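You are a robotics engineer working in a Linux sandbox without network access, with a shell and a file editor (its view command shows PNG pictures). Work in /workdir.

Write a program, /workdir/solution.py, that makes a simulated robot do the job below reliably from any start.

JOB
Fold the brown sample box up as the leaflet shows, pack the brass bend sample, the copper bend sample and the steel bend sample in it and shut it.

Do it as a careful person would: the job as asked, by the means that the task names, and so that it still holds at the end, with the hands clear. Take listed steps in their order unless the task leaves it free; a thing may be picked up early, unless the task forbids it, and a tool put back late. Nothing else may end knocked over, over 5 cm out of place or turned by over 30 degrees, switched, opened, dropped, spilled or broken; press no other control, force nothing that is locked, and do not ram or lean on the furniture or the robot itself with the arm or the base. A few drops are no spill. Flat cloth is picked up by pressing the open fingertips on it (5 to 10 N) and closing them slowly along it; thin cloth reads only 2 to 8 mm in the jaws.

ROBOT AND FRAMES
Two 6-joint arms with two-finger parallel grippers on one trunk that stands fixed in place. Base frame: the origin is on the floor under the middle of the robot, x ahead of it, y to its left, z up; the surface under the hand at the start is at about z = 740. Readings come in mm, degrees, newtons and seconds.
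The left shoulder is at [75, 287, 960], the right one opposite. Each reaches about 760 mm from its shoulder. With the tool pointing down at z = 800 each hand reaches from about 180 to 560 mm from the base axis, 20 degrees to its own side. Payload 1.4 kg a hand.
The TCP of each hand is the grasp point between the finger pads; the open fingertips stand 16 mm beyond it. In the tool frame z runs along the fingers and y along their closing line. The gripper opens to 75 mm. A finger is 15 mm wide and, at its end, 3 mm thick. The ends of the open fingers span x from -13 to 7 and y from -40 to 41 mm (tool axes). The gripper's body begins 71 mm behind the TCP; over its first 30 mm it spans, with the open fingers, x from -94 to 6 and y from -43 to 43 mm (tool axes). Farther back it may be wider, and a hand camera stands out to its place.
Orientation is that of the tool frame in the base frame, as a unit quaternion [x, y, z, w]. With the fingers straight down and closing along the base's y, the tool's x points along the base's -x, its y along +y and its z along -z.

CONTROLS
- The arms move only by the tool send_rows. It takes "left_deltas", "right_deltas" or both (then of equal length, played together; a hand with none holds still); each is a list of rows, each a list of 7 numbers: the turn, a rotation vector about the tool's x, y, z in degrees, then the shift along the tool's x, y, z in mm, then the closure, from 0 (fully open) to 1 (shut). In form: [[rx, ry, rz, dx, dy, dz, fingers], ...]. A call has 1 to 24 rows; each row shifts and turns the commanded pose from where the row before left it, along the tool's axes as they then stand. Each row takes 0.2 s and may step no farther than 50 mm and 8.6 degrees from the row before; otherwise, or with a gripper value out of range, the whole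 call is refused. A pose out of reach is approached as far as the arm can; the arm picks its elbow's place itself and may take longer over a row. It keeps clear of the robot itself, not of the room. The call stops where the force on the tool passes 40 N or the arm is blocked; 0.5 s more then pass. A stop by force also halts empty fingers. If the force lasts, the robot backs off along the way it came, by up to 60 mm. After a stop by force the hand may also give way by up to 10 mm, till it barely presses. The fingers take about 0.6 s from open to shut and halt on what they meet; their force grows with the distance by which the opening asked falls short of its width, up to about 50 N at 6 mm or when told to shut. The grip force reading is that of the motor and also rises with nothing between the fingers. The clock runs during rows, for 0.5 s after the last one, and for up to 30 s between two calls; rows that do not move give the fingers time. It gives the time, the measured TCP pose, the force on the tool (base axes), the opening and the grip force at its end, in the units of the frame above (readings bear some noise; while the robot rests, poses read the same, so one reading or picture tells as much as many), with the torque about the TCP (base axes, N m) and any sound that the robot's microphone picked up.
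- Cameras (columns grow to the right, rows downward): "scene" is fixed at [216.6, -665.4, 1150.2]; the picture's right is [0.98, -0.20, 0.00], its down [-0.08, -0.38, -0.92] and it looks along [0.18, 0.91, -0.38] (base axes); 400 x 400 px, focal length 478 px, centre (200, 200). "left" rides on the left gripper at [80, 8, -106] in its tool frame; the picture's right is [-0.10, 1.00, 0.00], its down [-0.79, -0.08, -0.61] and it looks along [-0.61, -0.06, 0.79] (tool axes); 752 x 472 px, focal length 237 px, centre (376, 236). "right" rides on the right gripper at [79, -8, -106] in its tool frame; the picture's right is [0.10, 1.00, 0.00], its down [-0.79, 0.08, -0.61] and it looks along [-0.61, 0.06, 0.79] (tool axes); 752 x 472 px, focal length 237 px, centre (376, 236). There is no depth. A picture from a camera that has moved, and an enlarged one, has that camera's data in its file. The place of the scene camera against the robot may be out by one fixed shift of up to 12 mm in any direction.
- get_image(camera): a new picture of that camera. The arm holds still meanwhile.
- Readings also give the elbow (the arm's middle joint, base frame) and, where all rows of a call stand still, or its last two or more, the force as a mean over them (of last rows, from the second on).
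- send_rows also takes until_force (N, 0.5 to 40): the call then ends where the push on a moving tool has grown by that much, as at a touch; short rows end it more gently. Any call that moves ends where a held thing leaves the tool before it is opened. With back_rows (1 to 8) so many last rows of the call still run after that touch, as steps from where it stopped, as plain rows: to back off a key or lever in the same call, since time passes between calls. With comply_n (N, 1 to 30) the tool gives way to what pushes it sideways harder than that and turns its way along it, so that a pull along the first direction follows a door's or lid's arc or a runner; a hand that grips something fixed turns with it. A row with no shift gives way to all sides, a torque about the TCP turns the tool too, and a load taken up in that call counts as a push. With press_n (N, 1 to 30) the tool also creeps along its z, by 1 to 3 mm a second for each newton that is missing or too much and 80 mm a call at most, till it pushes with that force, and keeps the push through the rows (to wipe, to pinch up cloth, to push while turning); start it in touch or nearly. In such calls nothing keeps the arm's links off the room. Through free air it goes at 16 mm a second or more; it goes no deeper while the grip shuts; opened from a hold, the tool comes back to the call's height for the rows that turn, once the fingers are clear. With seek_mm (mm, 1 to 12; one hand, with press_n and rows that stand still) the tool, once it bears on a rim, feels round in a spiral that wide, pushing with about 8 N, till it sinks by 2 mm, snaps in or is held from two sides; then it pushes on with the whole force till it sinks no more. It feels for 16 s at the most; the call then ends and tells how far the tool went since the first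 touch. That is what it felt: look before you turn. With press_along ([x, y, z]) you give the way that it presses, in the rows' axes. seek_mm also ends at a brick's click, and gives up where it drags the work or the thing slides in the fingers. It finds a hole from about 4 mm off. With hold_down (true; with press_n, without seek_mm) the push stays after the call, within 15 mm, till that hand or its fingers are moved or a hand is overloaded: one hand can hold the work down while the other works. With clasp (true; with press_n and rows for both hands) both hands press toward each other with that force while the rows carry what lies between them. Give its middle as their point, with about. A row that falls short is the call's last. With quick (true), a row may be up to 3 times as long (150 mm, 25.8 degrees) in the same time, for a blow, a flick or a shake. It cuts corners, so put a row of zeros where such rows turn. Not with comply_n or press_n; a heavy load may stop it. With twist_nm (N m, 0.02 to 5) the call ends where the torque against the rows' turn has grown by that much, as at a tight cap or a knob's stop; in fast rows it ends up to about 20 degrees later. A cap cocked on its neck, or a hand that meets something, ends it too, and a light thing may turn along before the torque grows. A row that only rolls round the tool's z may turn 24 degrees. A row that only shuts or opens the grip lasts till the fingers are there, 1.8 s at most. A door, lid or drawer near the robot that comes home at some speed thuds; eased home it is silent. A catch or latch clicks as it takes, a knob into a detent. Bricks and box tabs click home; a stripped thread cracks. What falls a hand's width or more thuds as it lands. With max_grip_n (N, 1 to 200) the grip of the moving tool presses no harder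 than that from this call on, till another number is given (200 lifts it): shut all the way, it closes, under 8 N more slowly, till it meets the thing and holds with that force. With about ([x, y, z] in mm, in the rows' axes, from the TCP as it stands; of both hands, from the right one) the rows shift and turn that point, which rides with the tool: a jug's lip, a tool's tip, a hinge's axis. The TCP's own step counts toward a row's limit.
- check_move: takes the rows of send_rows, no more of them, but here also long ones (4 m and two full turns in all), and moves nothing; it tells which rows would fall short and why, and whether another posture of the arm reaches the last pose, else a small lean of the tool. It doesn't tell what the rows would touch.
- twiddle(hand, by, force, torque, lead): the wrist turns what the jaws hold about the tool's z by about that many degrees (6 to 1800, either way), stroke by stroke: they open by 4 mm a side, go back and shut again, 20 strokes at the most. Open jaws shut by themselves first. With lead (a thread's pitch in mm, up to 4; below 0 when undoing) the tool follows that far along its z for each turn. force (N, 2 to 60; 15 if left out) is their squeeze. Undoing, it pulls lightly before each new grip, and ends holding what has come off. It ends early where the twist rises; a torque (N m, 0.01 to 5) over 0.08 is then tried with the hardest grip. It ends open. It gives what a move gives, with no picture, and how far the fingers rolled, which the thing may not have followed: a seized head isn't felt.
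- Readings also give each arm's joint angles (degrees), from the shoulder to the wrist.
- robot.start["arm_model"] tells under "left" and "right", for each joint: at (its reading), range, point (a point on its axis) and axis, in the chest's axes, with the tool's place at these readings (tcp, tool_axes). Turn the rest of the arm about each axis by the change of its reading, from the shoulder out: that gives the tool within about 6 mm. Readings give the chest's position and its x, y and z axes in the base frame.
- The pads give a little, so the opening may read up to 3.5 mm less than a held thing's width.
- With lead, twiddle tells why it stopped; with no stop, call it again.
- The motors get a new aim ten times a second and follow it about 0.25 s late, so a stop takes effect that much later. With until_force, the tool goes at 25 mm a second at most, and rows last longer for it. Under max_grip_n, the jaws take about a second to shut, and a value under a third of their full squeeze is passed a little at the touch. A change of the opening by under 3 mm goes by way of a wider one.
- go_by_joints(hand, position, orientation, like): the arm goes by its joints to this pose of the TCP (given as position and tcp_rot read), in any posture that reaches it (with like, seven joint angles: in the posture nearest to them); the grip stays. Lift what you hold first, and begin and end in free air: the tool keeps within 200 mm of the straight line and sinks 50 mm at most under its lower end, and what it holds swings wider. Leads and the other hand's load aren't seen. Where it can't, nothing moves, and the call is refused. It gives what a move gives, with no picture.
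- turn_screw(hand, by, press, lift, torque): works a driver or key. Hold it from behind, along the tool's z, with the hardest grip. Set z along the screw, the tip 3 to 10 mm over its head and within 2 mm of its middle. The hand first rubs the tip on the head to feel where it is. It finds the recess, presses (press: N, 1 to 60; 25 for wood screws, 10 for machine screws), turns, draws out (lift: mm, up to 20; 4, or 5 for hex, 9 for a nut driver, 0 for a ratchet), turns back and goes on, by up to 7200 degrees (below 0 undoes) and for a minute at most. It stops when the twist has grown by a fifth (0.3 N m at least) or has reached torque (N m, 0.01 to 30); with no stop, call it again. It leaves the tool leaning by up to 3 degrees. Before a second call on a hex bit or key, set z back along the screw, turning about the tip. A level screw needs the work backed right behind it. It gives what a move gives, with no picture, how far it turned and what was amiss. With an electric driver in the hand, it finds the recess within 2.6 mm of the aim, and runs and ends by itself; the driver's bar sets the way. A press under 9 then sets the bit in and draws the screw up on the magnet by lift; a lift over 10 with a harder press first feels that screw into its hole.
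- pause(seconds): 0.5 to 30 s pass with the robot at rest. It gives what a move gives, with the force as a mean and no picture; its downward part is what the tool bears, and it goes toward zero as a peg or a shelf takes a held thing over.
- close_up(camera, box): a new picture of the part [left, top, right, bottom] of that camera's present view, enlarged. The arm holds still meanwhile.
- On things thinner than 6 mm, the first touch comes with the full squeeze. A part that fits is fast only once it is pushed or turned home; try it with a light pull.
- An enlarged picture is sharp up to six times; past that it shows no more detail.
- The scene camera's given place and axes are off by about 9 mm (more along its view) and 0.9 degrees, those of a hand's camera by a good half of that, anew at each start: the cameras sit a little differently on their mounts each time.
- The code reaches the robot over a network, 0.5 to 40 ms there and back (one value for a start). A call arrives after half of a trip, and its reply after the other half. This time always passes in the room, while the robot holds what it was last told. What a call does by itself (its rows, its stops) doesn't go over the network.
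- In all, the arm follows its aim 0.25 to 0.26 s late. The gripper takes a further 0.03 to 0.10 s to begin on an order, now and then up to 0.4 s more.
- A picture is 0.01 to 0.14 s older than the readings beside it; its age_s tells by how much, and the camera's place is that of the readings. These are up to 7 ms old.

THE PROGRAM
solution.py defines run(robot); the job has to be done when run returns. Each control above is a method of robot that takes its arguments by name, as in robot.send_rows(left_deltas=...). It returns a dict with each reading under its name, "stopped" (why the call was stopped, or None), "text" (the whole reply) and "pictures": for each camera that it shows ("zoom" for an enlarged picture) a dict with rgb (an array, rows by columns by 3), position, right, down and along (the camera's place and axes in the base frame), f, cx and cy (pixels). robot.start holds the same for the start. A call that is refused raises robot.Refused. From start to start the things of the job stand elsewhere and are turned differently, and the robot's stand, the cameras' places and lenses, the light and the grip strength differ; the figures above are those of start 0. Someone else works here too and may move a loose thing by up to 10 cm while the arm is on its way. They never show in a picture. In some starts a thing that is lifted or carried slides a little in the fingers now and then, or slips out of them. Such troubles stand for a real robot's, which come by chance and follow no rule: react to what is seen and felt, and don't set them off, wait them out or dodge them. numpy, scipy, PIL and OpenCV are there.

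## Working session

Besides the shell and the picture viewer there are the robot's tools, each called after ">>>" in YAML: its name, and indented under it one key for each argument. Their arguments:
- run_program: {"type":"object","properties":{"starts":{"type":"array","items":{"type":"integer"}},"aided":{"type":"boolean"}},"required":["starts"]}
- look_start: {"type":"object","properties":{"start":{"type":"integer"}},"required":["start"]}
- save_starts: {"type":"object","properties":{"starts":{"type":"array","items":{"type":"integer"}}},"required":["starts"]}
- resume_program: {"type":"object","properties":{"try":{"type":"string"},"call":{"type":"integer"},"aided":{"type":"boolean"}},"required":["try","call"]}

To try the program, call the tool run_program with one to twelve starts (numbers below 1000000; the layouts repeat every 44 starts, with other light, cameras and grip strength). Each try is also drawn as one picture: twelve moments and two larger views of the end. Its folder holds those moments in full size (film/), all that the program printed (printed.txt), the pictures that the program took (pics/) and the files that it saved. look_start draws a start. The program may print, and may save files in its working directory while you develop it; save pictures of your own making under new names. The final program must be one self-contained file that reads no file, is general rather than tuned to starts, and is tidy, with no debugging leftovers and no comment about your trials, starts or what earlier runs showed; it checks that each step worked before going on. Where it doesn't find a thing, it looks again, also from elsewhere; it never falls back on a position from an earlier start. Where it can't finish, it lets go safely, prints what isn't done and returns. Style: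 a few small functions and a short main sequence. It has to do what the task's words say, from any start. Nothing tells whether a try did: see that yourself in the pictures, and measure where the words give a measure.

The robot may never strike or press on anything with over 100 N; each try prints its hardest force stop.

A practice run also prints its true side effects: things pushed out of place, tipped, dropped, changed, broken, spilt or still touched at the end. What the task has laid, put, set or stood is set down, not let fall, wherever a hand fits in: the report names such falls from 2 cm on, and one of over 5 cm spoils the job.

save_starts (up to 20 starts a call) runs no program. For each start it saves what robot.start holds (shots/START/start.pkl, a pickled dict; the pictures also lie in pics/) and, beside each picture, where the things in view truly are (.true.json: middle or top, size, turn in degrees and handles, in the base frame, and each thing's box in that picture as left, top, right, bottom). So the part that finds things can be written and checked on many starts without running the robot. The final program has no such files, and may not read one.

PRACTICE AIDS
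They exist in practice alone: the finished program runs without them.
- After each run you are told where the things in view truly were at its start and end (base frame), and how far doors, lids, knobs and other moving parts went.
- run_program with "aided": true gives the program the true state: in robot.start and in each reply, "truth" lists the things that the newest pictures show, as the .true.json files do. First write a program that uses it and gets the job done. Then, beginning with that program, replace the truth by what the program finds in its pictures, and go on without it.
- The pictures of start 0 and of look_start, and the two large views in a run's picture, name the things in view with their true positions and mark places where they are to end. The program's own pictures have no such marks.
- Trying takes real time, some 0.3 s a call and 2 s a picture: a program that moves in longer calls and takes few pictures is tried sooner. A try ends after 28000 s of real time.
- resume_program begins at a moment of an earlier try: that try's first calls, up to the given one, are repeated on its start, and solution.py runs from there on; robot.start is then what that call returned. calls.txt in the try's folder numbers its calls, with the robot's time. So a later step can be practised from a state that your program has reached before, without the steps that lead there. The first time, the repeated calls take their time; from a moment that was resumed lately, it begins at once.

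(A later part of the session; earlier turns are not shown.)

```bash
cd /workdir; cat src/g_fold.py
```

```text
# ---------------------------------------------------------------- folding

# flap: its width, and the tool's yaw for bending it
FLAPS = {'near side': (51.4, -90), 'far side': (51.4, -90), 'near wing': (43.4, -90), 'far wing': (43.4, -90),
         'tuck': (41.6, 0), 'inner wall': (48.5, 0)}


def flap(name):
    """A flap's width, the tool's yaw, a point of the crease, the way out, and which finger is the inner one."""
    width, yaw = FLAPS[name]
    _, hinge, outward, _ = PANELS[name]
    return width, yaw, vec(*hinge, 0), vec(*outward, 0), -np.sign(np.dot(outward, (-sin(yaw), cos(yaw))))


def look_at_flap(rig, arm, name, limits):
    """Measures a flap's fold from where its edge shows against the table: from outside, and from inside once it is steep."""
    _, yaw, hinge, outward, _ = flap(name)
    arm.point, arm.opening = TIP, 75
    rig.loosen(8, 3)
    for away in (48 - 20 * outward[0], -45):
        view = hinge + away * outward + 20 * vec(cos(yaw), sin(yaw), 0) + (0, 0, 85)
        look(rig, arm, arm.leaned(rig.tool(view, yaw)), {name: limits})
        if rig.angle(name) < 62:
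            return
        limits = 50, rig.angle(name), 100


def curl(rig, arm, name, most):
    """Bends a flap further with one hand.

    The inner fingertip stands on the card inside the crease, the outer finger closes on the flap's edge,
    and the hand rolls about the inner tip. The crease keeps about half of the bend.
    """
    width, yaw, hinge, outward, inner = flap(name)
    start = max(rig.angle(name), 0)
    edge = width * cos(start) + 1.5 * sin(start)
    inset = min((71.5 if start < 10 else 68) - edge, 54)

    def step(roll, gap, squeeze=0):
        point = vec(0, inner * (gap / 2 + 2.5), 16)
        return rig.tool(hinge - outward * inset + (0, 0, CARD), yaw, inner * roll, 0, point), dict(point=point, opening=min(gap - squeeze, 75))

    level, steepest = -2.3 if start < 6 else -1.0, 32 if name in ('inner wall', 'far wing') else 26
    goal, changes = step(level, 75)
    vars(arm).update(changes)
    rig.fly(arm, raised(goal, 75))
    rig.land(arm, goal, (0, 0, -22))
    rig.press(arm, outward * (2.5 * outward[0] - 1.5) + (0, 0, -22), rows=2, hold=0)
    note('pinch', rig, arm, name, 'land')
    touch = inset + edge - 2.5
    rig.play({arm: [step(level, gap, 6) for gap in np.linspace(75, touch, 4)[1:]]}, max_grip_n=13)
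    note('pinch', rig, arm, name, 'shut')
    way = []
    for roll in np.linspace(level, steepest, 7)[1:]:
        rise = min(width * sin(start) + inset * sin(roll), width)
        way.append((roll, math.sqrt(width ** 2 - rise ** 2) + inset * cos(roll) - 1))
    rig.play({arm: [step(*place, 7) for place in way]}, max_grip_n=12)
    note('pinch', rig, arm, name, '')
    if most > 90 and steepest + math.degrees(math.asin(rise / width)) > 68:
        rig.play({arm: [step(steepest, gap, 4) for gap in np.linspace(arm.gap, inset * cos(steepest), 9)[1:]]}, 1, max_grip_n=13)
        note('pinch', rig, arm, name, '')
    way = [(steepest, arm.gap)]
    if start > 42 and most > 120:
        radius = inset * sin(steepest) + 1.5
        for angle in np.linspace(90 + steepest, most, 9)[1:]:
            across, up = inset + radius * cos(angle) + 1.5 * sin(angle), radius * sin(angle) - 1.5 * cos(angle) - 1.5
            way.append((math.degrees(math.atan2(up, across)), math.hypot(across, up) - 2.5))
        for part in (way[1:5], way[5:]):
            rig.play({arm: [step(*place, 2) for place in part]}, 1, max_grip_n=17)
            note('pinch', rig, arm, name, '')
    back = way[::-2] + [(steepest, gap) for gap in np.linspace(way[0][1], 75, 4)[1:]]
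    rig.play({arm: [step(*place, -6) for place in back]})
    rig.lift(arm, 65)
    look_at_flap(rig, arm, name, (0, start + 10, 100 if most > 90 else 40))
    note('pinch', rig, arm, name, 'end')


def bend(rig, name, enough, most, bounds):
    """Curls a flap with the left hand until it stays bent far enough."""
    width, _, hinge, outward, _ = flap(name)
    for passes in range(8):
        if arrange(rig, bounds, hinge + (width + 9) * outward) or passes == 0:
            park(rig, rig.right)
            look_at_flap(rig, rig.left, name, (0, rig.angle(name), 100))
        if rig.angle(name) >= enough:
            return
        curl(rig, rig.left, name, most)
    raise Trouble(f'the {name} does not stay bent')


def sweep(rig, name):
    """Folds a side that has its first bend far over with the flat of one finger, while the other hand holds the base down."""
    arm, holder = rig.left, rig.right
    width, yaw, hinge, outward, inner = flap(name)

    def step(angle, share=1.0, away=0.0):
        if angle < 90:
            out = width * cos(angle) + 1.5 * sin(angle)
            up = max(1, 1.5 + width * sin(angle) - np.interp(angle, [12, 40, 90], [11, 16, 11]))
            force = -outward * np.interp(angle, [40, 70, 90], [8.5, 6, 5.6]) + (0, 0, np.interp(angle, [12, 25, 35], [0, 1.2, 0]))
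        else:
            out, up = (width - 10.4) * cos(angle) + 1.5 * sin(angle), 1.5 + (width - 10.4) * sin(angle) - 1.5 * cos(angle)
            force = 5.6 * (-outward * sin(angle) + (0, 0, cos(angle)))
        goal = rig.tool(hinge + outward * (out + away) + (0, 25, up), yaw, -3 * inner, -15, (0, -inner * 37.5, 16))
        return goal, dict(push=rig.box[:3, :3] @ force * share)

    def brace(rows, force):
        return rig.ramp(holder, [holder.goal] * rows, force * outward + (0, 0, -16))

    park(rig, arm)
    holder.opening, holder.point = 0, TIP
    goal = rig.tool((-5, -45, CARD), 0, -30, -5)
    rig.fly(holder, raised(goal, 85), max_grip_n=20)
    rig.land(holder, goal, (0, 0, -16))
    arm.opening, arm.point = 75, vec(0, -inner * 37.5, 16)
    rig.loosen(3, 2)
    look(rig, arm, raised(step(rig.angle(name), away=12)[0], 70))
    start = rig.angle(name)
    rig.go(arm, raised(step(start, away=10)[0], 12), mm=15, hold=1)
    rig.go(arm, step(start, away=10)[0], mm=4, hold=1)
    rig.settle(arm, 1.5)
    rig.play({arm: [step(start, share, 10 * max(1 - 2 * share, 0)) for share in np.linspace(0, 1, 7)[1:]], holder: brace(6, 5.5 + 1.5 * outward[0])})
    rig.play({arm: [step(angle) for angle in np.linspace(start, 65, 11)[1:]]}, 1)
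    rep(rig, arm, 'half')
    rig.loosen(10, 4)
    look(rig, arm, ranges={name: (0, 65, 95)})
    reached = rig.angle(name)
    if reached > 40:
        rig.play({arm: [step(angle) for angle in np.linspace(reached, 145, 15)[1:]], holder: brace(14, 3.5 + 1.5 * outward[0])}, 1)
        reached = 145
    rep(rig, arm, 'over')
    back = [step(reached - angle, max(0, 1 - angle / 45), 0.08 * angle) for angle in np.linspace(0, 0.6 * reached, 11)[1:]]
    rig.play({arm: back, holder: brace(10, 0)})
    rig.expect(name, reached / 2, 8)
    rig.lift(arm, 55)
    rig.back_out(holder, 60)
    park(rig, holder)
    look_at_flap(rig, arm, name, (0, reached / 2, 90))


def raise_sides(rig):
    """Folds both sides up; first, while a hand fits there, it gives the front edge the slight bend that lets a finger under it."""
    bend(rig, 'inner wall', 10, 0, FOR_SIDES)
    for name in ('far side', 'near side'):
        for enough in (10, 15, 18, 20):
            if rig.angle(name) < 64:
                bend(rig, name, enough, 0, FOR_SIDES)
                sweep(rig, name)
        if rig.angle(name) < 64:
            raise Trouble(f'the {name} does not stay up')


def fold_ear(rig, arm, name, most):
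    """Leads an ear round its upright crease with the shut fingertips, which touch it near its free end only."""
    k, (_, (u, v), _, _) = NAMES.index(name), PANELS[name]
    arm.opening, arm.point = 0, TIP

    def step(angle, force):
        angles = rig.state[ANGLES]
        angles[k] = angle
        T = folded(angles)[k]
        goal = rig.tool(at(T, (np.sign(u) * 109, v + np.sign(v) * 47, -6)), *((-90, 0, -30) if v > 0 else (85 - rig.state[PLACE[2]], 0, -40)))
        return goal, dict(push=rig.box[:3, :3] @ T[:3, 2] * force)

    start = min(rig.angle(name), 40) - 25
    goal = step(start, 0)[0]
    rig.fly(arm, raised(goal, 55), max_grip_n=20)
    rig.go(arm, goal, mm=12)
    rig.play({arm: [step(angle, 2) for angle in np.linspace(start, most, 21)[1:]]}, 1)
    rep(rig, arm, 'ear')
    rig.play({arm: [step(angle, 0) for angle in np.linspace(most, 45, 9)[1:]]})
    rig.lift(arm, 55)
    rig.expect(name, 0.5 * most, 5)


def fold_front_ears(rig):
    """Folds each front ear in with the right hand while the left one holds its side upright."""
    arrange(rig, FOR_FRONT)
    clear_way(rig, rig.state[None, PLACE])
    for side in ('far side', 'near side'):
        ear = side.replace('side', 'front ear')
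        park(rig, rig.right)
        look_at_flap(rig, rig.left, side, (40, 70, 95))
        straddle(rig, rig.left, side)
        stand(rig, side)
        for _ in range(3):
            look_at_front(rig, {ear: (0, rig.angle(ear), 100)})
            if rig.angle(ear) > 55:
                break
            fold_ear(rig, rig.right, ear, 155)
        else:
            raise Trouble(f'the {ear} does not stay in')
        regrip(rig, rig.left, 52)
        rig.expect(side, 73, 5)
        park(rig, rig.right)
        rig.lift(rig.left, 75)


def on_arc(centre, radius, angle, force, dip=0):
    """Where a fingertip stands behind a panel that swings up toward the lid, and how it pushes."""
    way = vec(0, sin(angle), cos(angle))
    return vec(0, centre[0] - radius * cos(angle), centre[1] + radius * sin(angle)) - 1.5 * way, force * vec(0, sin(angle + dip), cos(angle + dip))


def scoop_front(rig, arm):
    """Slips a fingertip under the slightly raised front edge and bends the front wall half up."""
    arm.opening, arm.point = 75, vec(0, -37.5, 16)

    def step(place, force, roll=-55):
        return rig.tool(place, 0, roll, 0, arm.point), dict(push=rig.box[:3, :3] @ force)

    goal = step((0, -205, 2), np.zeros(3))[0]
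    rig.fly(arm, raised(goal, 70))
    height = 3.2 + rig.feel(arm, goal)
    rep(rig, arm, 'felt')
    rig.go(arm, step((0, -203, height), np.zeros(3))[0], mm=3, hold=2)
    rig.settle(arm, 0.7, 3)
    rep(rig, arm, 'front')
    rig.play({arm: [step((0, v, height), np.zeros(3), -55) for v in np.linspace(-203, -184, 6)[1:]]}, 1)
    rep(rig, arm, 'under')
    for part in np.split(np.linspace(0, 72, 13)[1:], 2):
        rig.play({arm: [step(*on_arc((-84.2, height + 1.5), 99 - angle / 8, angle, min(2.5, angle / 5)), -55 + angle / 4) for angle in part]})
        rep(rig, arm, 'up')
    rig.play({arm: [step(*on_arc((-84.2, 3), 90 + max(0, 50 - angle), angle, 0), -55 + angle / 4) for angle in np.linspace(72, 15, 8)[1:]]})
    rig.lift(arm, 70)


def straddle(rig, arm, name):
    """Holds the base down with the inner fingertip while the outer finger waits outside a side."""
    _, yaw, _, outward, inner = flap(name)
    arm.opening, arm.point = 52, vec(6, inner * 27.2, 16)
    goal = rig.tool(70 * outward + (0, 62, CARD), yaw, 2 * inner, -30, arm.point)
    rig.fly(arm, raised(goal, 75), hold=1)
    rig.land(arm, goal, (0, 0, -15))


def regrip(rig, arm, opening, hold=0, **options):
    """Changes the opening while the inner fingertip stays where it is."""
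    path = []
    for gap in np.linspace(arm.opening, opening, 8)[1:]:
        point = vec(6, np.sign(arm.point[1]) * (gap / 2 + 1.2), 16)
        path.append((pose(arm.goal[:3, :3], at(arm.goal, arm.point - point)), dict(point=point, opening=gap)))
    rig.play({arm: path}, hold, **options)


def stand(rig, side):
    regrip(rig, rig.left, 6, 3, max_grip_n=10)
    rig.expect(side, 88, 2)
    rep(rig, rig.left, 'stood')


def front_step(rig, place, force, roll, gap):
    point = vec(0, gap / 2 + 1.2, 16)
    return rig.tool(place - vec(25, 0, 0), 0, roll, -20, point), dict(point=point, opening=gap, push=rig.box[:3, :3] @ force)


def raise_front(rig, arm):
    """Pushes the front wall up against the ears and leads the inner wall over them until it is nearly level."""
    start = max(rig.angle('front wall') - 4, 4)
    goal, changes = front_step(rig, *on_arc((-84.2, 1.5), 122, start, 0), -43, 0)
    vars(arm).update(changes)
    rig.fly(arm, raised(goal, 60), max_grip_n=30)
    rig.go(arm, goal, mm=12)
    under = [front_step(rig, *on_arc((-84.2, 1.5), radius, start, 0), -43, 0) for radius in (110, 98, 88, 88)]
    up = [front_step(rig, *on_arc((-84.2, 1.5), 87, start + (88 - start) * t, min(2.5, 12 * t), 35), -43, min(54, 100 * t))
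          for t in np.linspace(0, 1, 13)[1:]]
    rig.play({arm: under + up})
    rep(rig, arm, 'up')


def level_front(rig, arm):
    for part in np.split(np.linspace(0, 1, 13)[1:], 3):
        rig.play({arm: [front_step(rig, *on_arc((-84.2, 52.4), 38, 100 + 72 * t, min(6.5, 2.5 + 16 * t), 15), -43, 54) for t in part]})
        rep(rig, arm, 'over')


def lock_front(rig, arm):
    """Pinches the inner wall down against the front wall until its tabs snap into their slots."""
    path, clicks = [], rig.clicks
    for angle in np.linspace(172, 270, 13)[1:]:
        place, force = on_arc((-77.3, 52.4), 31, angle, 8)
        _, across, up = place - (0, -86, 22)
        path.append(front_step(rig, place, force * (0, 0, 1), -math.degrees(math.atan2(up, across)), math.hypot(across, up) - 1.2))
    rig.play({arm: path}, max_grip_n=30)
    rep(rig, arm, 'down')
    arm.opening = 0
    rig.play({arm: [arm.goal] * 3}, max_grip_n=200)
    rep(rig, arm, 'shut')
    for _ in range(3):
        if arm.gap > 12:
            rock(rig, arm, -16)
            rock(rig, arm, 16)
        if arm.gap < 12:
            rock(rig, arm, 13)
            rock(rig, arm, -13)
            if rig.clicks > clicks + 1:
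                break
    return arm.gap < 12


def rock(rig, arm, roll):
    rig.go(arm, arm.goal @ pose(rot(x=roll), TIP - rot(x=roll) @ TIP), degrees=4, hold=1)
    rep(rig, arm, 'rock')


def expect_front(rig, wall, top, inner, doubt):
    for name, angle in zip(('front wall', 'wall top', 'inner wall'), (wall, top, inner)):
        rig.expect(name, angle, doubt)


def roll_over(rig):
    """Raises the front wall and rolls the inner wall over the ears, while the left hand stands up the sides."""
    left, right = rig.left, rig.right
    arrange(rig, FOR_FRONT)
    look_at_flap(rig, left, 'near side', (40, 70, 95))
    straddle(rig, left, 'near side')
    for _ in range(4):
        look_at_front(rig, {'front wall': (0, rig.angle('front wall'), 70)})
        if rig.angle('front wall') > 17:
            break
        scoop_front(rig, right)
        rig.expect('front wall', 30, 8)
    else:
        raise Trouble('the front wall does not come up')
    raise_front(rig, right)
    stand(rig, 'near side')
    expect_front(rig, 48, 25, 18, 8)
    level_front(rig, right)
    regrip(rig, left, 52)
    rig.lift(left, 75)
    straddle(rig, left, 'far side')
    stand(rig, 'far side')
    expect_front(rig, 48, 50, 40, 8)
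    if lock_front(rig, right):
        expect_front(rig, 90, 77, 103, 1.5)
        for ear in ('near front ear', 'far front ear'):
            rig.expect(ear, 90, 1.5)
    let_go(rig, right)
    park(rig, right)
    regrip(rig, left, 52)
    rig.lift(left, 75)


def roll_front(rig):
    """Closes the front of the tray, and checks that it holds itself and both sides upright."""
    if is_flat(rig):
        roll_over(rig)
    rig.loosen(8, 4)
    rig.left.opening, rig.left.point = 75, TIP
    walls = 'near side', 'far side', 'front wall'
    look(rig, rig.left, rig.tool((0, 20, 110), -90, 0, 0), {name: (40, 89, 92) for name in walls})
    rep(rig, rig.left, 'rolled %.0f %.0f %.0f' % tuple(map(rig.angle, walls)))
    if rig.angle('front wall') < 75:
        expect_front(rig, rig.angle('front wall'), 50, 50, 8)
    if min(map(rig.angle, walls)) < 80:
        raise Trouble('the front wall does not hold the sides')
    for name in walls:
        rig.expect(name, 89.5, 1)


def fold_back_ears(rig):
    left = rig.left
    arrange(rig, FOR_PACKING)
    park(rig, left)
    look_at_front(rig)
    grip_front(rig)
    rig.press(rig.right, (0, 0, -6))
    for ear in ('near back ear', 'far back ear'):
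        for _ in range(3):
            left.opening = 75
            rig.loosen(3, 2)
            look(rig, left, rig.tool((0, 200, 110), -90, 0, -15), {ear: (0, rig.angle(ear), 100)})
            if rig.angle(ear) > 70:
                break
            fold_ear(rig, left, ear, 185)
        else:
            raise Trouble(f'the {ear} does not stay in')
    let_go(rig, rig.right)


def pack_samples(rig):
    arrange(rig, FOR_PACKING)
    park(rig, rig.left)
    for name in SAMPLES:
        look_at_front(rig)
        pack(rig, name)
```

```bash
cd /workdir; cat src/e_look.py src/h_lid.py src/i_main.py
```

```text
# ---------------------------------------------------------------- looking round

def look(rig, arm, goal=None, ranges=None):
    """Takes a picture, from a new pose if one is given, and fits the estimate to it; None if the box isn't seen."""
    if goal is not None:
        rig.fly(arm, goal, hold=2)
    picture = rig.picture(arm)
    if arm.gap > 73:
        arm.brightest = np.maximum(arm.brightest, picture.rgb[..., :2].max(2))
    before = rig.state.copy(), rig.cov.copy()
    good, bad = fit_box(rig, arm, picture, ranges)
    if good > 3 * bad + 20:
        return picture
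    fits = [(15, before), (good - bad + 10, (rig.state.copy(), rig.cov))]
    rig.state[:], rig.cov = before[0], before[1].copy()
    place = search_box(rig, arm, picture, [np.arange(-120, 121, 8)] * 2, np.arange(-40, 41, 4))
    rig.loosen(*(40, 10) if arm.calibrated else (0, 0))
    good, bad = fit_box(rig, arm, picture, ranges, place)
    _, best = max(fits + [(good - bad, (rig.state.copy(), rig.cov))], key=lambda fit: fit[0])
    rig.state[:], rig.cov = best
    return None if best is before else picture


def park(rig, arm):
    """Takes a hand up and out to its own side, open."""
    goal = tool_pose((300, 380 if arm is rig.left else -330, TABLE + 195))
    if np.linalg.norm((goal - arm.goal)[:3, 3]) > 20:
        if at(arm.goal, TIP)[2] < TABLE + 65:
            rig.lift(arm, TABLE + 70 - at(arm.goal, TIP)[2])
        arm.opening, arm.point = 75, TIP
        rig.fly(arm, goal)


def find_box(rig):
    picture = Picture(rig.robot.start['pictures']['left'])
    rig.state[PLACE] = (400, 120, 15)
    rig.state[PLACE] = search_box(rig, rig.left, picture, (np.arange(-200, 201, 16), np.arange(-250, 251, 16)), np.arange(-90, 91, 6))
    fit_box(rig, rig.left, picture, place=rig.state[PLACE])


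# place of the fingertips in the box frame, yaw, roll and pitch
VIEWS = {'left': [((-20, 0, 130), 0, 0, 10), ((-20, 60, 70), -90, 15, 0), ((20, 40, 70), -90, -20, -10),
                  ((0, 230, 70), -80, 0, 0), ((0, 200, 70), 0, -15, 10)],
         'right': [((0, -60, 120), 10, 0, 0), ((-20, -60, 60), 70, -15, 0), ((20, -40, 60), 0, -35, 5),
                   ((20, -110, 60), 0, 15, -10), ((-30, -60, 70), -40, -10, 0)]}


def calibrate(rig, arm):
    """Learns an arm's errors from pictures of the blank."""
    picture = None
    for place, yaw, *lean in VIEWS[arm.name]:
        x, y, z = at(rig.box, place)
        bearing = arm.bearing(vec(x, y))
        goal = tool_pose((max(x, 290), y, z), np.clip(yaw + rig.state[PLACE[2]], bearing - 95, bearing + 95), *lean)
        picture = look(rig, arm, arm.leaned(goal)) or picture
    if picture is None:
        raise Trouble('the box is not to be seen')
    fit_fingertips(rig, arm, picture)
    arm.calibrated = True


def sight(rig, arm, goal):
    """A picture from a pose, and where the camera then is."""
    arm.opening, arm.point = 75, TIP
    rig.fly(arm, goal, hold=2)
    return rig.picture(arm), arm.view(rig.state[arm.slots])


def look_round(rig, arm, places):
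    sights = [sight(rig, arm, arm.leaned(tool_pose((x, y, TABLE + 170), yaw))) for x, y, yaw in places]
    park(rig, arm)
    return sights


LEFT_VIEWS = [(380, 400, 0), (300, 250, 0), (400, 130, -20)]
RIGHT_VIEWS = [(400, 40, 20), (300, -80, 60), (480, -130, 10), (330, -230, 0), (470, -290, -20)]
CELL = 4
GRID = np.moveaxis(np.mgrid[120:860:CELL, -560:700:CELL], 0, -1).astype(float)


def disc(radius):
    return cv2.getStructuringElement(cv2.MORPH_ELLIPSE, (2 * int(radius) + 1,) * 2)


def hull_of(mask):
    return cv2.fillConvexPoly(np.zeros(mask.shape, np.uint8), cv2.convexHull(cv2.findNonZero(mask.astype(np.uint8))), 1)


def largest(mask):
    labels = cv2.connectedComponents(mask.astype(np.uint8))[1]
    return labels == np.bincount(labels.ravel(), minlength=2)[1:].argmax() + 1


def depth_in(mask):
    """How far each cell lies inside a region; below zero outside it."""
    inner, outer = (cv2.distanceTransform((mask == side).astype(np.uint8), cv2.DIST_L2, 5) for side in (1, 0))
    return CELL * (inner - outer - 0.5 * np.sign(inner - outer))


class Table:
    """Where the table is, and how far it is free of the leaflet and whatever else stands at its back."""

    def __init__(self, rig, sights):
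        green = sum(picture.from_above(view, picture.table, GRID) > 0.5 for picture, view in sights) > 0
        cells = np.clip((at(inv(rig.box), np.insert(GRID, 2, TABLE, -1))[..., :2] + (140, 200)) * 4, 0, (1119, 2199)).astype(int)
        blank = cv2.dilate(LABELS[cells[..., 1], cells[..., 0]], disc(1)) > 0
        free = largest(cv2.morphologyEx((green | blank).astype(np.uint8), cv2.MORPH_OPEN, disc(2)))
        self.top = depth_in(hull_of(free & green & ~blank))
        for sample in rig.samples.values():
            free |= np.linalg.norm(GRID - sample[:2], axis=2) < 42
        free = cv2.morphologyEx(free.astype(np.uint8), cv2.MORPH_CLOSE, disc(2))
        self.free = depth_in(~largest((free == 0) & (GRID[..., 0] > 420)))

    @staticmethod
    def read(layer, places):
        return map_coordinates(layer, np.moveaxis((places[..., :2] - GRID[0, 0]) / CELL, -1, 0), order=1, mode='nearest')


# name: its width, and its place in the tray
SAMPLES = {'copper': (50, (28, 4)), 'brass': (32, (-32, -22)), 'steel': (36, (-32, 29))}


def spot_sample(name, sights, near=None):
    """The place where pictures show most of a metal's colour with table or card all round it, or None."""
    ring = (disc(12) - np.pad(disc(9), 3)).astype(np.float32)
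    score = 0
    for picture, view in sights:
        metal, ground = (picture.from_above(view, layer, GRID, 10) for layer in (picture.metal(name), picture.table | picture.card))
        score += cv2.GaussianBlur(metal, (0, 0), 3) * np.clip((cv2.filter2D(ground, -1, ring / ring.sum()) - 0.55) / 0.35, 0, 1)
    score *= GRID[..., 1] < 400 if near is None else np.linalg.norm(GRID - near[:2], axis=2) < 140
    return np.r_[GRID.reshape(-1, 2)[score.argmax()], 0] if score.max() > 0.15 else None


def sample_pose(name, picture, view, guess):
    """A sample's middle, and the direction of its length, along which most of its edges run."""
    grid = np.moveaxis(np.mgrid[-50:51, -50:51], 0, -1) + guess[:2]
    metal = picture.from_above(view, picture.metal(name), grid, 13) > 0.5
    metal = cv2.morphologyEx(metal.astype(np.uint8), cv2.MORPH_OPEN, disc(1))
    body = hull_of(largest(cv2.morphologyEx(metal, cv2.MORPH_CLOSE, disc(7))))
    dx, dy = np.gradient(picture.from_above(view, np.log(picture.rgb.sum(2)), grid, 13))
    edges = (dx + 1j * dy)[cv2.dilate(body, disc(2)) > 0]
    weight, way = np.minimum(abs(edges), 0.15) ** 2, np.angle(edges)
    yaw = np.angle((weight * np.exp(4j * way)).sum()) / 4
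    across = (weight * np.cos(2 * (way - yaw))).sum() > 0
    return np.r_[grid[body > 0].mean(0), math.degrees(yaw) + 90 * across]


def survey(rig):
    """Finds the blank, learns the arms' errors from it, maps the table and finds the samples."""
    find_box(rig)
    park(rig, rig.right)
    calibrate(rig, rig.left)
    sights = look_round(rig, rig.left, LEFT_VIEWS)
    calibrate(rig, rig.right)
    sights += look_round(rig, rig.right, RIGHT_VIEWS)
    found = {name: spot_sample(name, sights) for name in SAMPLES}
    rig.samples = {name: place for name, place in found.items() if place is not None}
    rig.table = Table(rig, sights)


def find_sample(rig, name):
    """Looks closely at a sample; where it isn't, looks over the whole table for it."""
    arm = rig.right
    park(rig, rig.left)
    for _ in range(4):
        guess = rig.samples.pop(name, None)
        guess = spot_sample(name, look_round(rig, arm, RIGHT_VIEWS)) if guess is None else guess
        if guess is None:
            continue
        bearing, reach = arm.bearing(guess), np.clip(arm.distance(guess) + 45, 300, 520)
        x, y = arm.chain.points[0, :2] + reach * vec(cos(bearing), sin(bearing))
        picture, view = sight(rig, arm, arm.leaned(tool_pose((max(x, 240), y, TABLE + 85), bearing)))
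        place = spot_sample(name, [(picture, view)], guess)
        if place is not None:
            rig.samples[name] = sample_pose(name, picture, view, place)
            if np.linalg.norm((place - guess)[:2]) < 30:
                return rig.samples[name]
    raise Trouble(f'the {name} sample is not to be seen')


# ---------------------------------------------------------------- shutting

def crease_lid(rig):
    """Bends the wings square, and the tuck less far, so that it will press on the front wall and hold the lid shut."""
    for name, enough, most in (('far wing', 85, 182), ('near wing', 85, 182), ('tuck', 45, 110)):
        bend(rig, name, enough, most, FOR_FLAPS)


def lift_lid(rig, arm):
    """Lifts the lid by its tuck, so that it stays far enough off the table to get a finger under it."""
    tuck = rig.angle('tuck')

    def step(angle):
        angles, lid = np.zeros(len(NAMES)), min(angle, 9)
        angles[[NAMES.index(name) for name in ('back wall', 'lid', 'tuck')]] = angle, lid, tuck - angle / 4
        return rig.tool(at(folded(angles)[-1], (0, 293.4 + 20, 1.5)), 0, 90 - tuck - 0.75 * angle - lid, -10)

    arm.opening, arm.point = 35, TIP
    back = pose(np.eye(3), (0, 0, -45))
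    rig.fly(arm, raised(step(0) @ back, 30))
    rig.play({arm: [step(0) @ back] + between(step(0) @ back, step(0), mm=12)}, 1)
    set_opening(rig, arm, 0, max_grip_n=20)
    rig.play({arm: [step(angle) for angle in np.linspace(0, 60, 16)[1:]]}, 1)
    rep(rig, arm, 'lifted')
    rig.play({arm: [step(angle) for angle in np.linspace(60, 20, 9)[1:]]})
    rep(rig, arm, 'lowered')
    set_opening(rig, arm, 40)
    rig.go(arm, arm.goal @ back, mm=15)
    rep(rig, arm, 'free')


LID_CREASE = vec(0, 84.2, 52.4)


def turned(angle):
    """The way a panel points that has swung up from the lid's side by an angle."""
    return vec(0, cos(angle), sin(angle))


def lid_step(rig, angle, reach=80, gap=0, push=None):
    """A fingertip behind the lid, which has turned by an angle in all; opened, the other one stands by the crease."""
    centre, radius = (vec(0, 84.2, 1.5), reach + 51) if angle < 90 else (LID_CREASE, reach)
    point = vec(0, -gap / 2 - 1.2, 16)
    goal = rig.tool(centre + radius * turned(angle) - 2 * turned(angle + 90), 0, np.interp(angle, [40, 90, 145, 190], [52, 35, 35, -10]), -15, point)
    if push is None:
        return goal, dict(point=point, opening=gap, push=rig.box[:3, :3] @ turned(angle + 90) * min(1, angle / 60) * 230 / radius)
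    force, lever = push
    return goal, dict(point=point + (0, reach - lever, 0), opening=gap, push=rig.box[:3, :3] @ force)


def tuck_step(rig, v, z, force=0, roll=-22):
    """The shut fingers before the tuck, their upright face toward its edge."""
    return rig.tool((0, v, z), 0, roll, -10), dict(push=rig.box[:3, :3] @ vec(0, force, 0))


def look_at_lid(rig):
    """Measures the two folds of the lid; once both have been bent, they spring back alike."""
    rig.left.opening, rig.left.point = 75, TIP
    rig.loosen(4, 2)
    ranges = {('back wall', 'lid'): (25, 75, 94)} if rig.angle('lid') > 20 else {'back wall': (0, rig.angle('back wall'), 60)}
    look(rig, rig.left, rig.left.leaned(rig.tool((-10, 200, 235), 0, 0, -15)), ranges)
    rep(rig, rig.left, 'lid %.0f %.0f' % (rig.angle('back wall'), rig.angle('lid')))


def shut_lid(rig, arm, helper):
    """Swings the back wall up and the lid over, while the helper holds the tray down by its front wall."""
    helper.opening, helper.point = 0, TIP
    goal = rig.tool((0, -80, 55), 0, -45, -10)
    rig.fly(helper, raised(goal, 30), max_grip_n=30)
    rig.land(helper, goal, (0, 3, -13))
    look_at_lid(rig)
    arm.opening = 0
    start = rig.angle('back wall') - 8
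    if rig.angle('lid') > 20:
        way = [(angle, 80) for angle in np.linspace(58, 90, 7)]
    else:
        way = [(start, reach) for reach in (215, 195, 175, 155)]
        way += [(angle, np.interp(angle, [50, 90], [138, 80])) for angle in np.linspace(start, 90, 13)]
    rig.fly(arm, raised(lid_step(rig, *way[0])[0], 70))
    rig.go(arm, lid_step(rig, *way[0])[0], mm=15)
    rig.play({arm: [lid_step(rig, *place) for place in way]})
    rep(rig, arm, 'up')
    for name in ('back wall', 'lid'):
        rig.expect(name, 50, 8)
    rig.play({arm: [lid_step(rig, angle, 78, np.interp(angle, [100, 140], [0, 69])) for angle in np.linspace(90, 150, 15)[1:]]}, 1)
    rep(rig, arm, 'over')
    rig.play({arm: [lid_step(rig, 150, 78, 69, ((0, -1, -force), 190 / force)) for force in np.linspace(3, 6, 4)]}, 1)
    rep(rig, arm, 'palm')
    guide_tuck(rig, arm, helper)


def guide_tuck(rig, arm, helper):
    """Brings the lid down, while the helper's upright finger bends the tuck in behind the front wall."""
    rig.lift(helper, 8)
    rig.go(helper, tuck_step(rig, -122, 68, roll=-45)[0])
    rig.go(helper, tuck_step(rig, -112, 74)[0], hold=1)
    rep(rig, helper, 'before'); peek(rig)
    way = [(150 + 3 * t, -112 + 39 * t, 74 - 6 * t, np.clip(9 * t - 2.5, 0, 5.5)) for t in np.linspace(0, 1, 11)[1:]]
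    way += [(153 + 15 * t, -73, max(61, 68 - 20 * t), 5.5 - 1.5 * t) for t in np.linspace(0, 1, 11)[1:]]
    for part in np.split(np.array(way), 4):
        rig.play({arm: [lid_step(rig, angle, 78, 69, ((0, -1 - 0.5 * force, -6 - force), (190 + 37 * force) / (6 + force))) for angle, _, _, force in part],
                  helper: [tuck_step(rig, *row[1:]) for row in part]}, 1)
        rep(rig, helper, 'down')
    peek(rig)
    rig.play({arm: [lid_step(rig, 168 + 13 * t, 78, 69, ((0, 3 * t - 3, -10 - 5 * t), 36 + 24 * t)) for t in np.linspace(0, 1, 9)[1:]],
              helper: [tuck_step(rig, -73 - 25 * t, 61 + 6 * t, max(0, 4 - 16 * t)) for t in np.linspace(0, 1, 9)[1:]]}, 1)
    rep(rig, arm, 'pressed'); peek(rig)
    rig.back_out(helper, 50)
    rig.go(helper, tuck_step(rig, -190, 110)[0])
    rig.lift(arm, 60)
    rep(rig, arm, 'free')
    park(rig, arm)


def shut_box(rig):
    left, right = rig.left, rig.right
    for _ in range(6):
        look_at_lid(rig)
        if rig.angle('back wall') + rig.angle('lid') > 172:
            return
        if arrange(rig, FOR_LID):
            continue
        look_at_front(rig)
        if rig.angle('back wall') > 13:
            shut_lid(rig, left, right)
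        else:
            grip_front(rig)
            rig.press(right, (0, 0, -6))
            rig.loosen(3, 2)
            look(rig, left, rig.tool((-30, 250, 110)))
            lift_lid(rig, left)
            let_go(rig, right)
            rig.expect('back wall', 20, 8)
    raise Trouble('the lid does not stay shut')


# ---------------------------------------------------------------- the job

def withdraw(rig, arm):
    """Lets go of the card and draws the fingers out along their length."""
    arm.relax()
    if at(arm.goal, TIP)[2] < TABLE + 150:
        arm.opening = min(arm.gap + 14, 75) if arm.gap > 2 else 0
        rig.play({arm: [arm.goal] * 3})
        rig.back_out(arm, 55)


def recover(rig):
    """Puts a carried sample back, takes both hands clear and finds the box again."""
    if rig.carried is not None:
        with contextlib.suppress(Trouble):
            rig.right.relax()
            rig.lift(rig.right, max(1, TABLE + 80 - at(rig.right.goal, TIP)[2]))
            put(rig, rig.carried, 75)
    for action, arm in itertools.product((withdraw, park), (rig.right, rig.left)):
        with contextlib.suppress(Trouble):
            action(rig, arm)
    with contextlib.suppress(Trouble):
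        rig.loosen(8, 4)
        overlook(rig)


def attempt(rig, step):
    """Does a step, which goes on from what it finds, and tries again after a mishap."""
    for rig.mishaps in range(6):
        try:
            step(rig)
            return True
        except Trouble as trouble:
            print(f'{step.__name__}: {trouble}')
            trace(rig)
            recover(rig)
    return False


STEPS = [survey, raise_sides, fold_front_ears, roll_front, fold_back_ears, pack_samples, crease_lid, shut_box]


def run(robot):
    rig = Rig(robot)
    left_to_do = list(STEPS)
    while left_to_do and attempt(rig, left_to_do[0]):
        left_to_do.pop(0)
    park(rig, rig.left)
    if left_to_do:
        print('Not done:', ', '.join(step.__name__.replace('_', ' ') for step in left_to_do))
```

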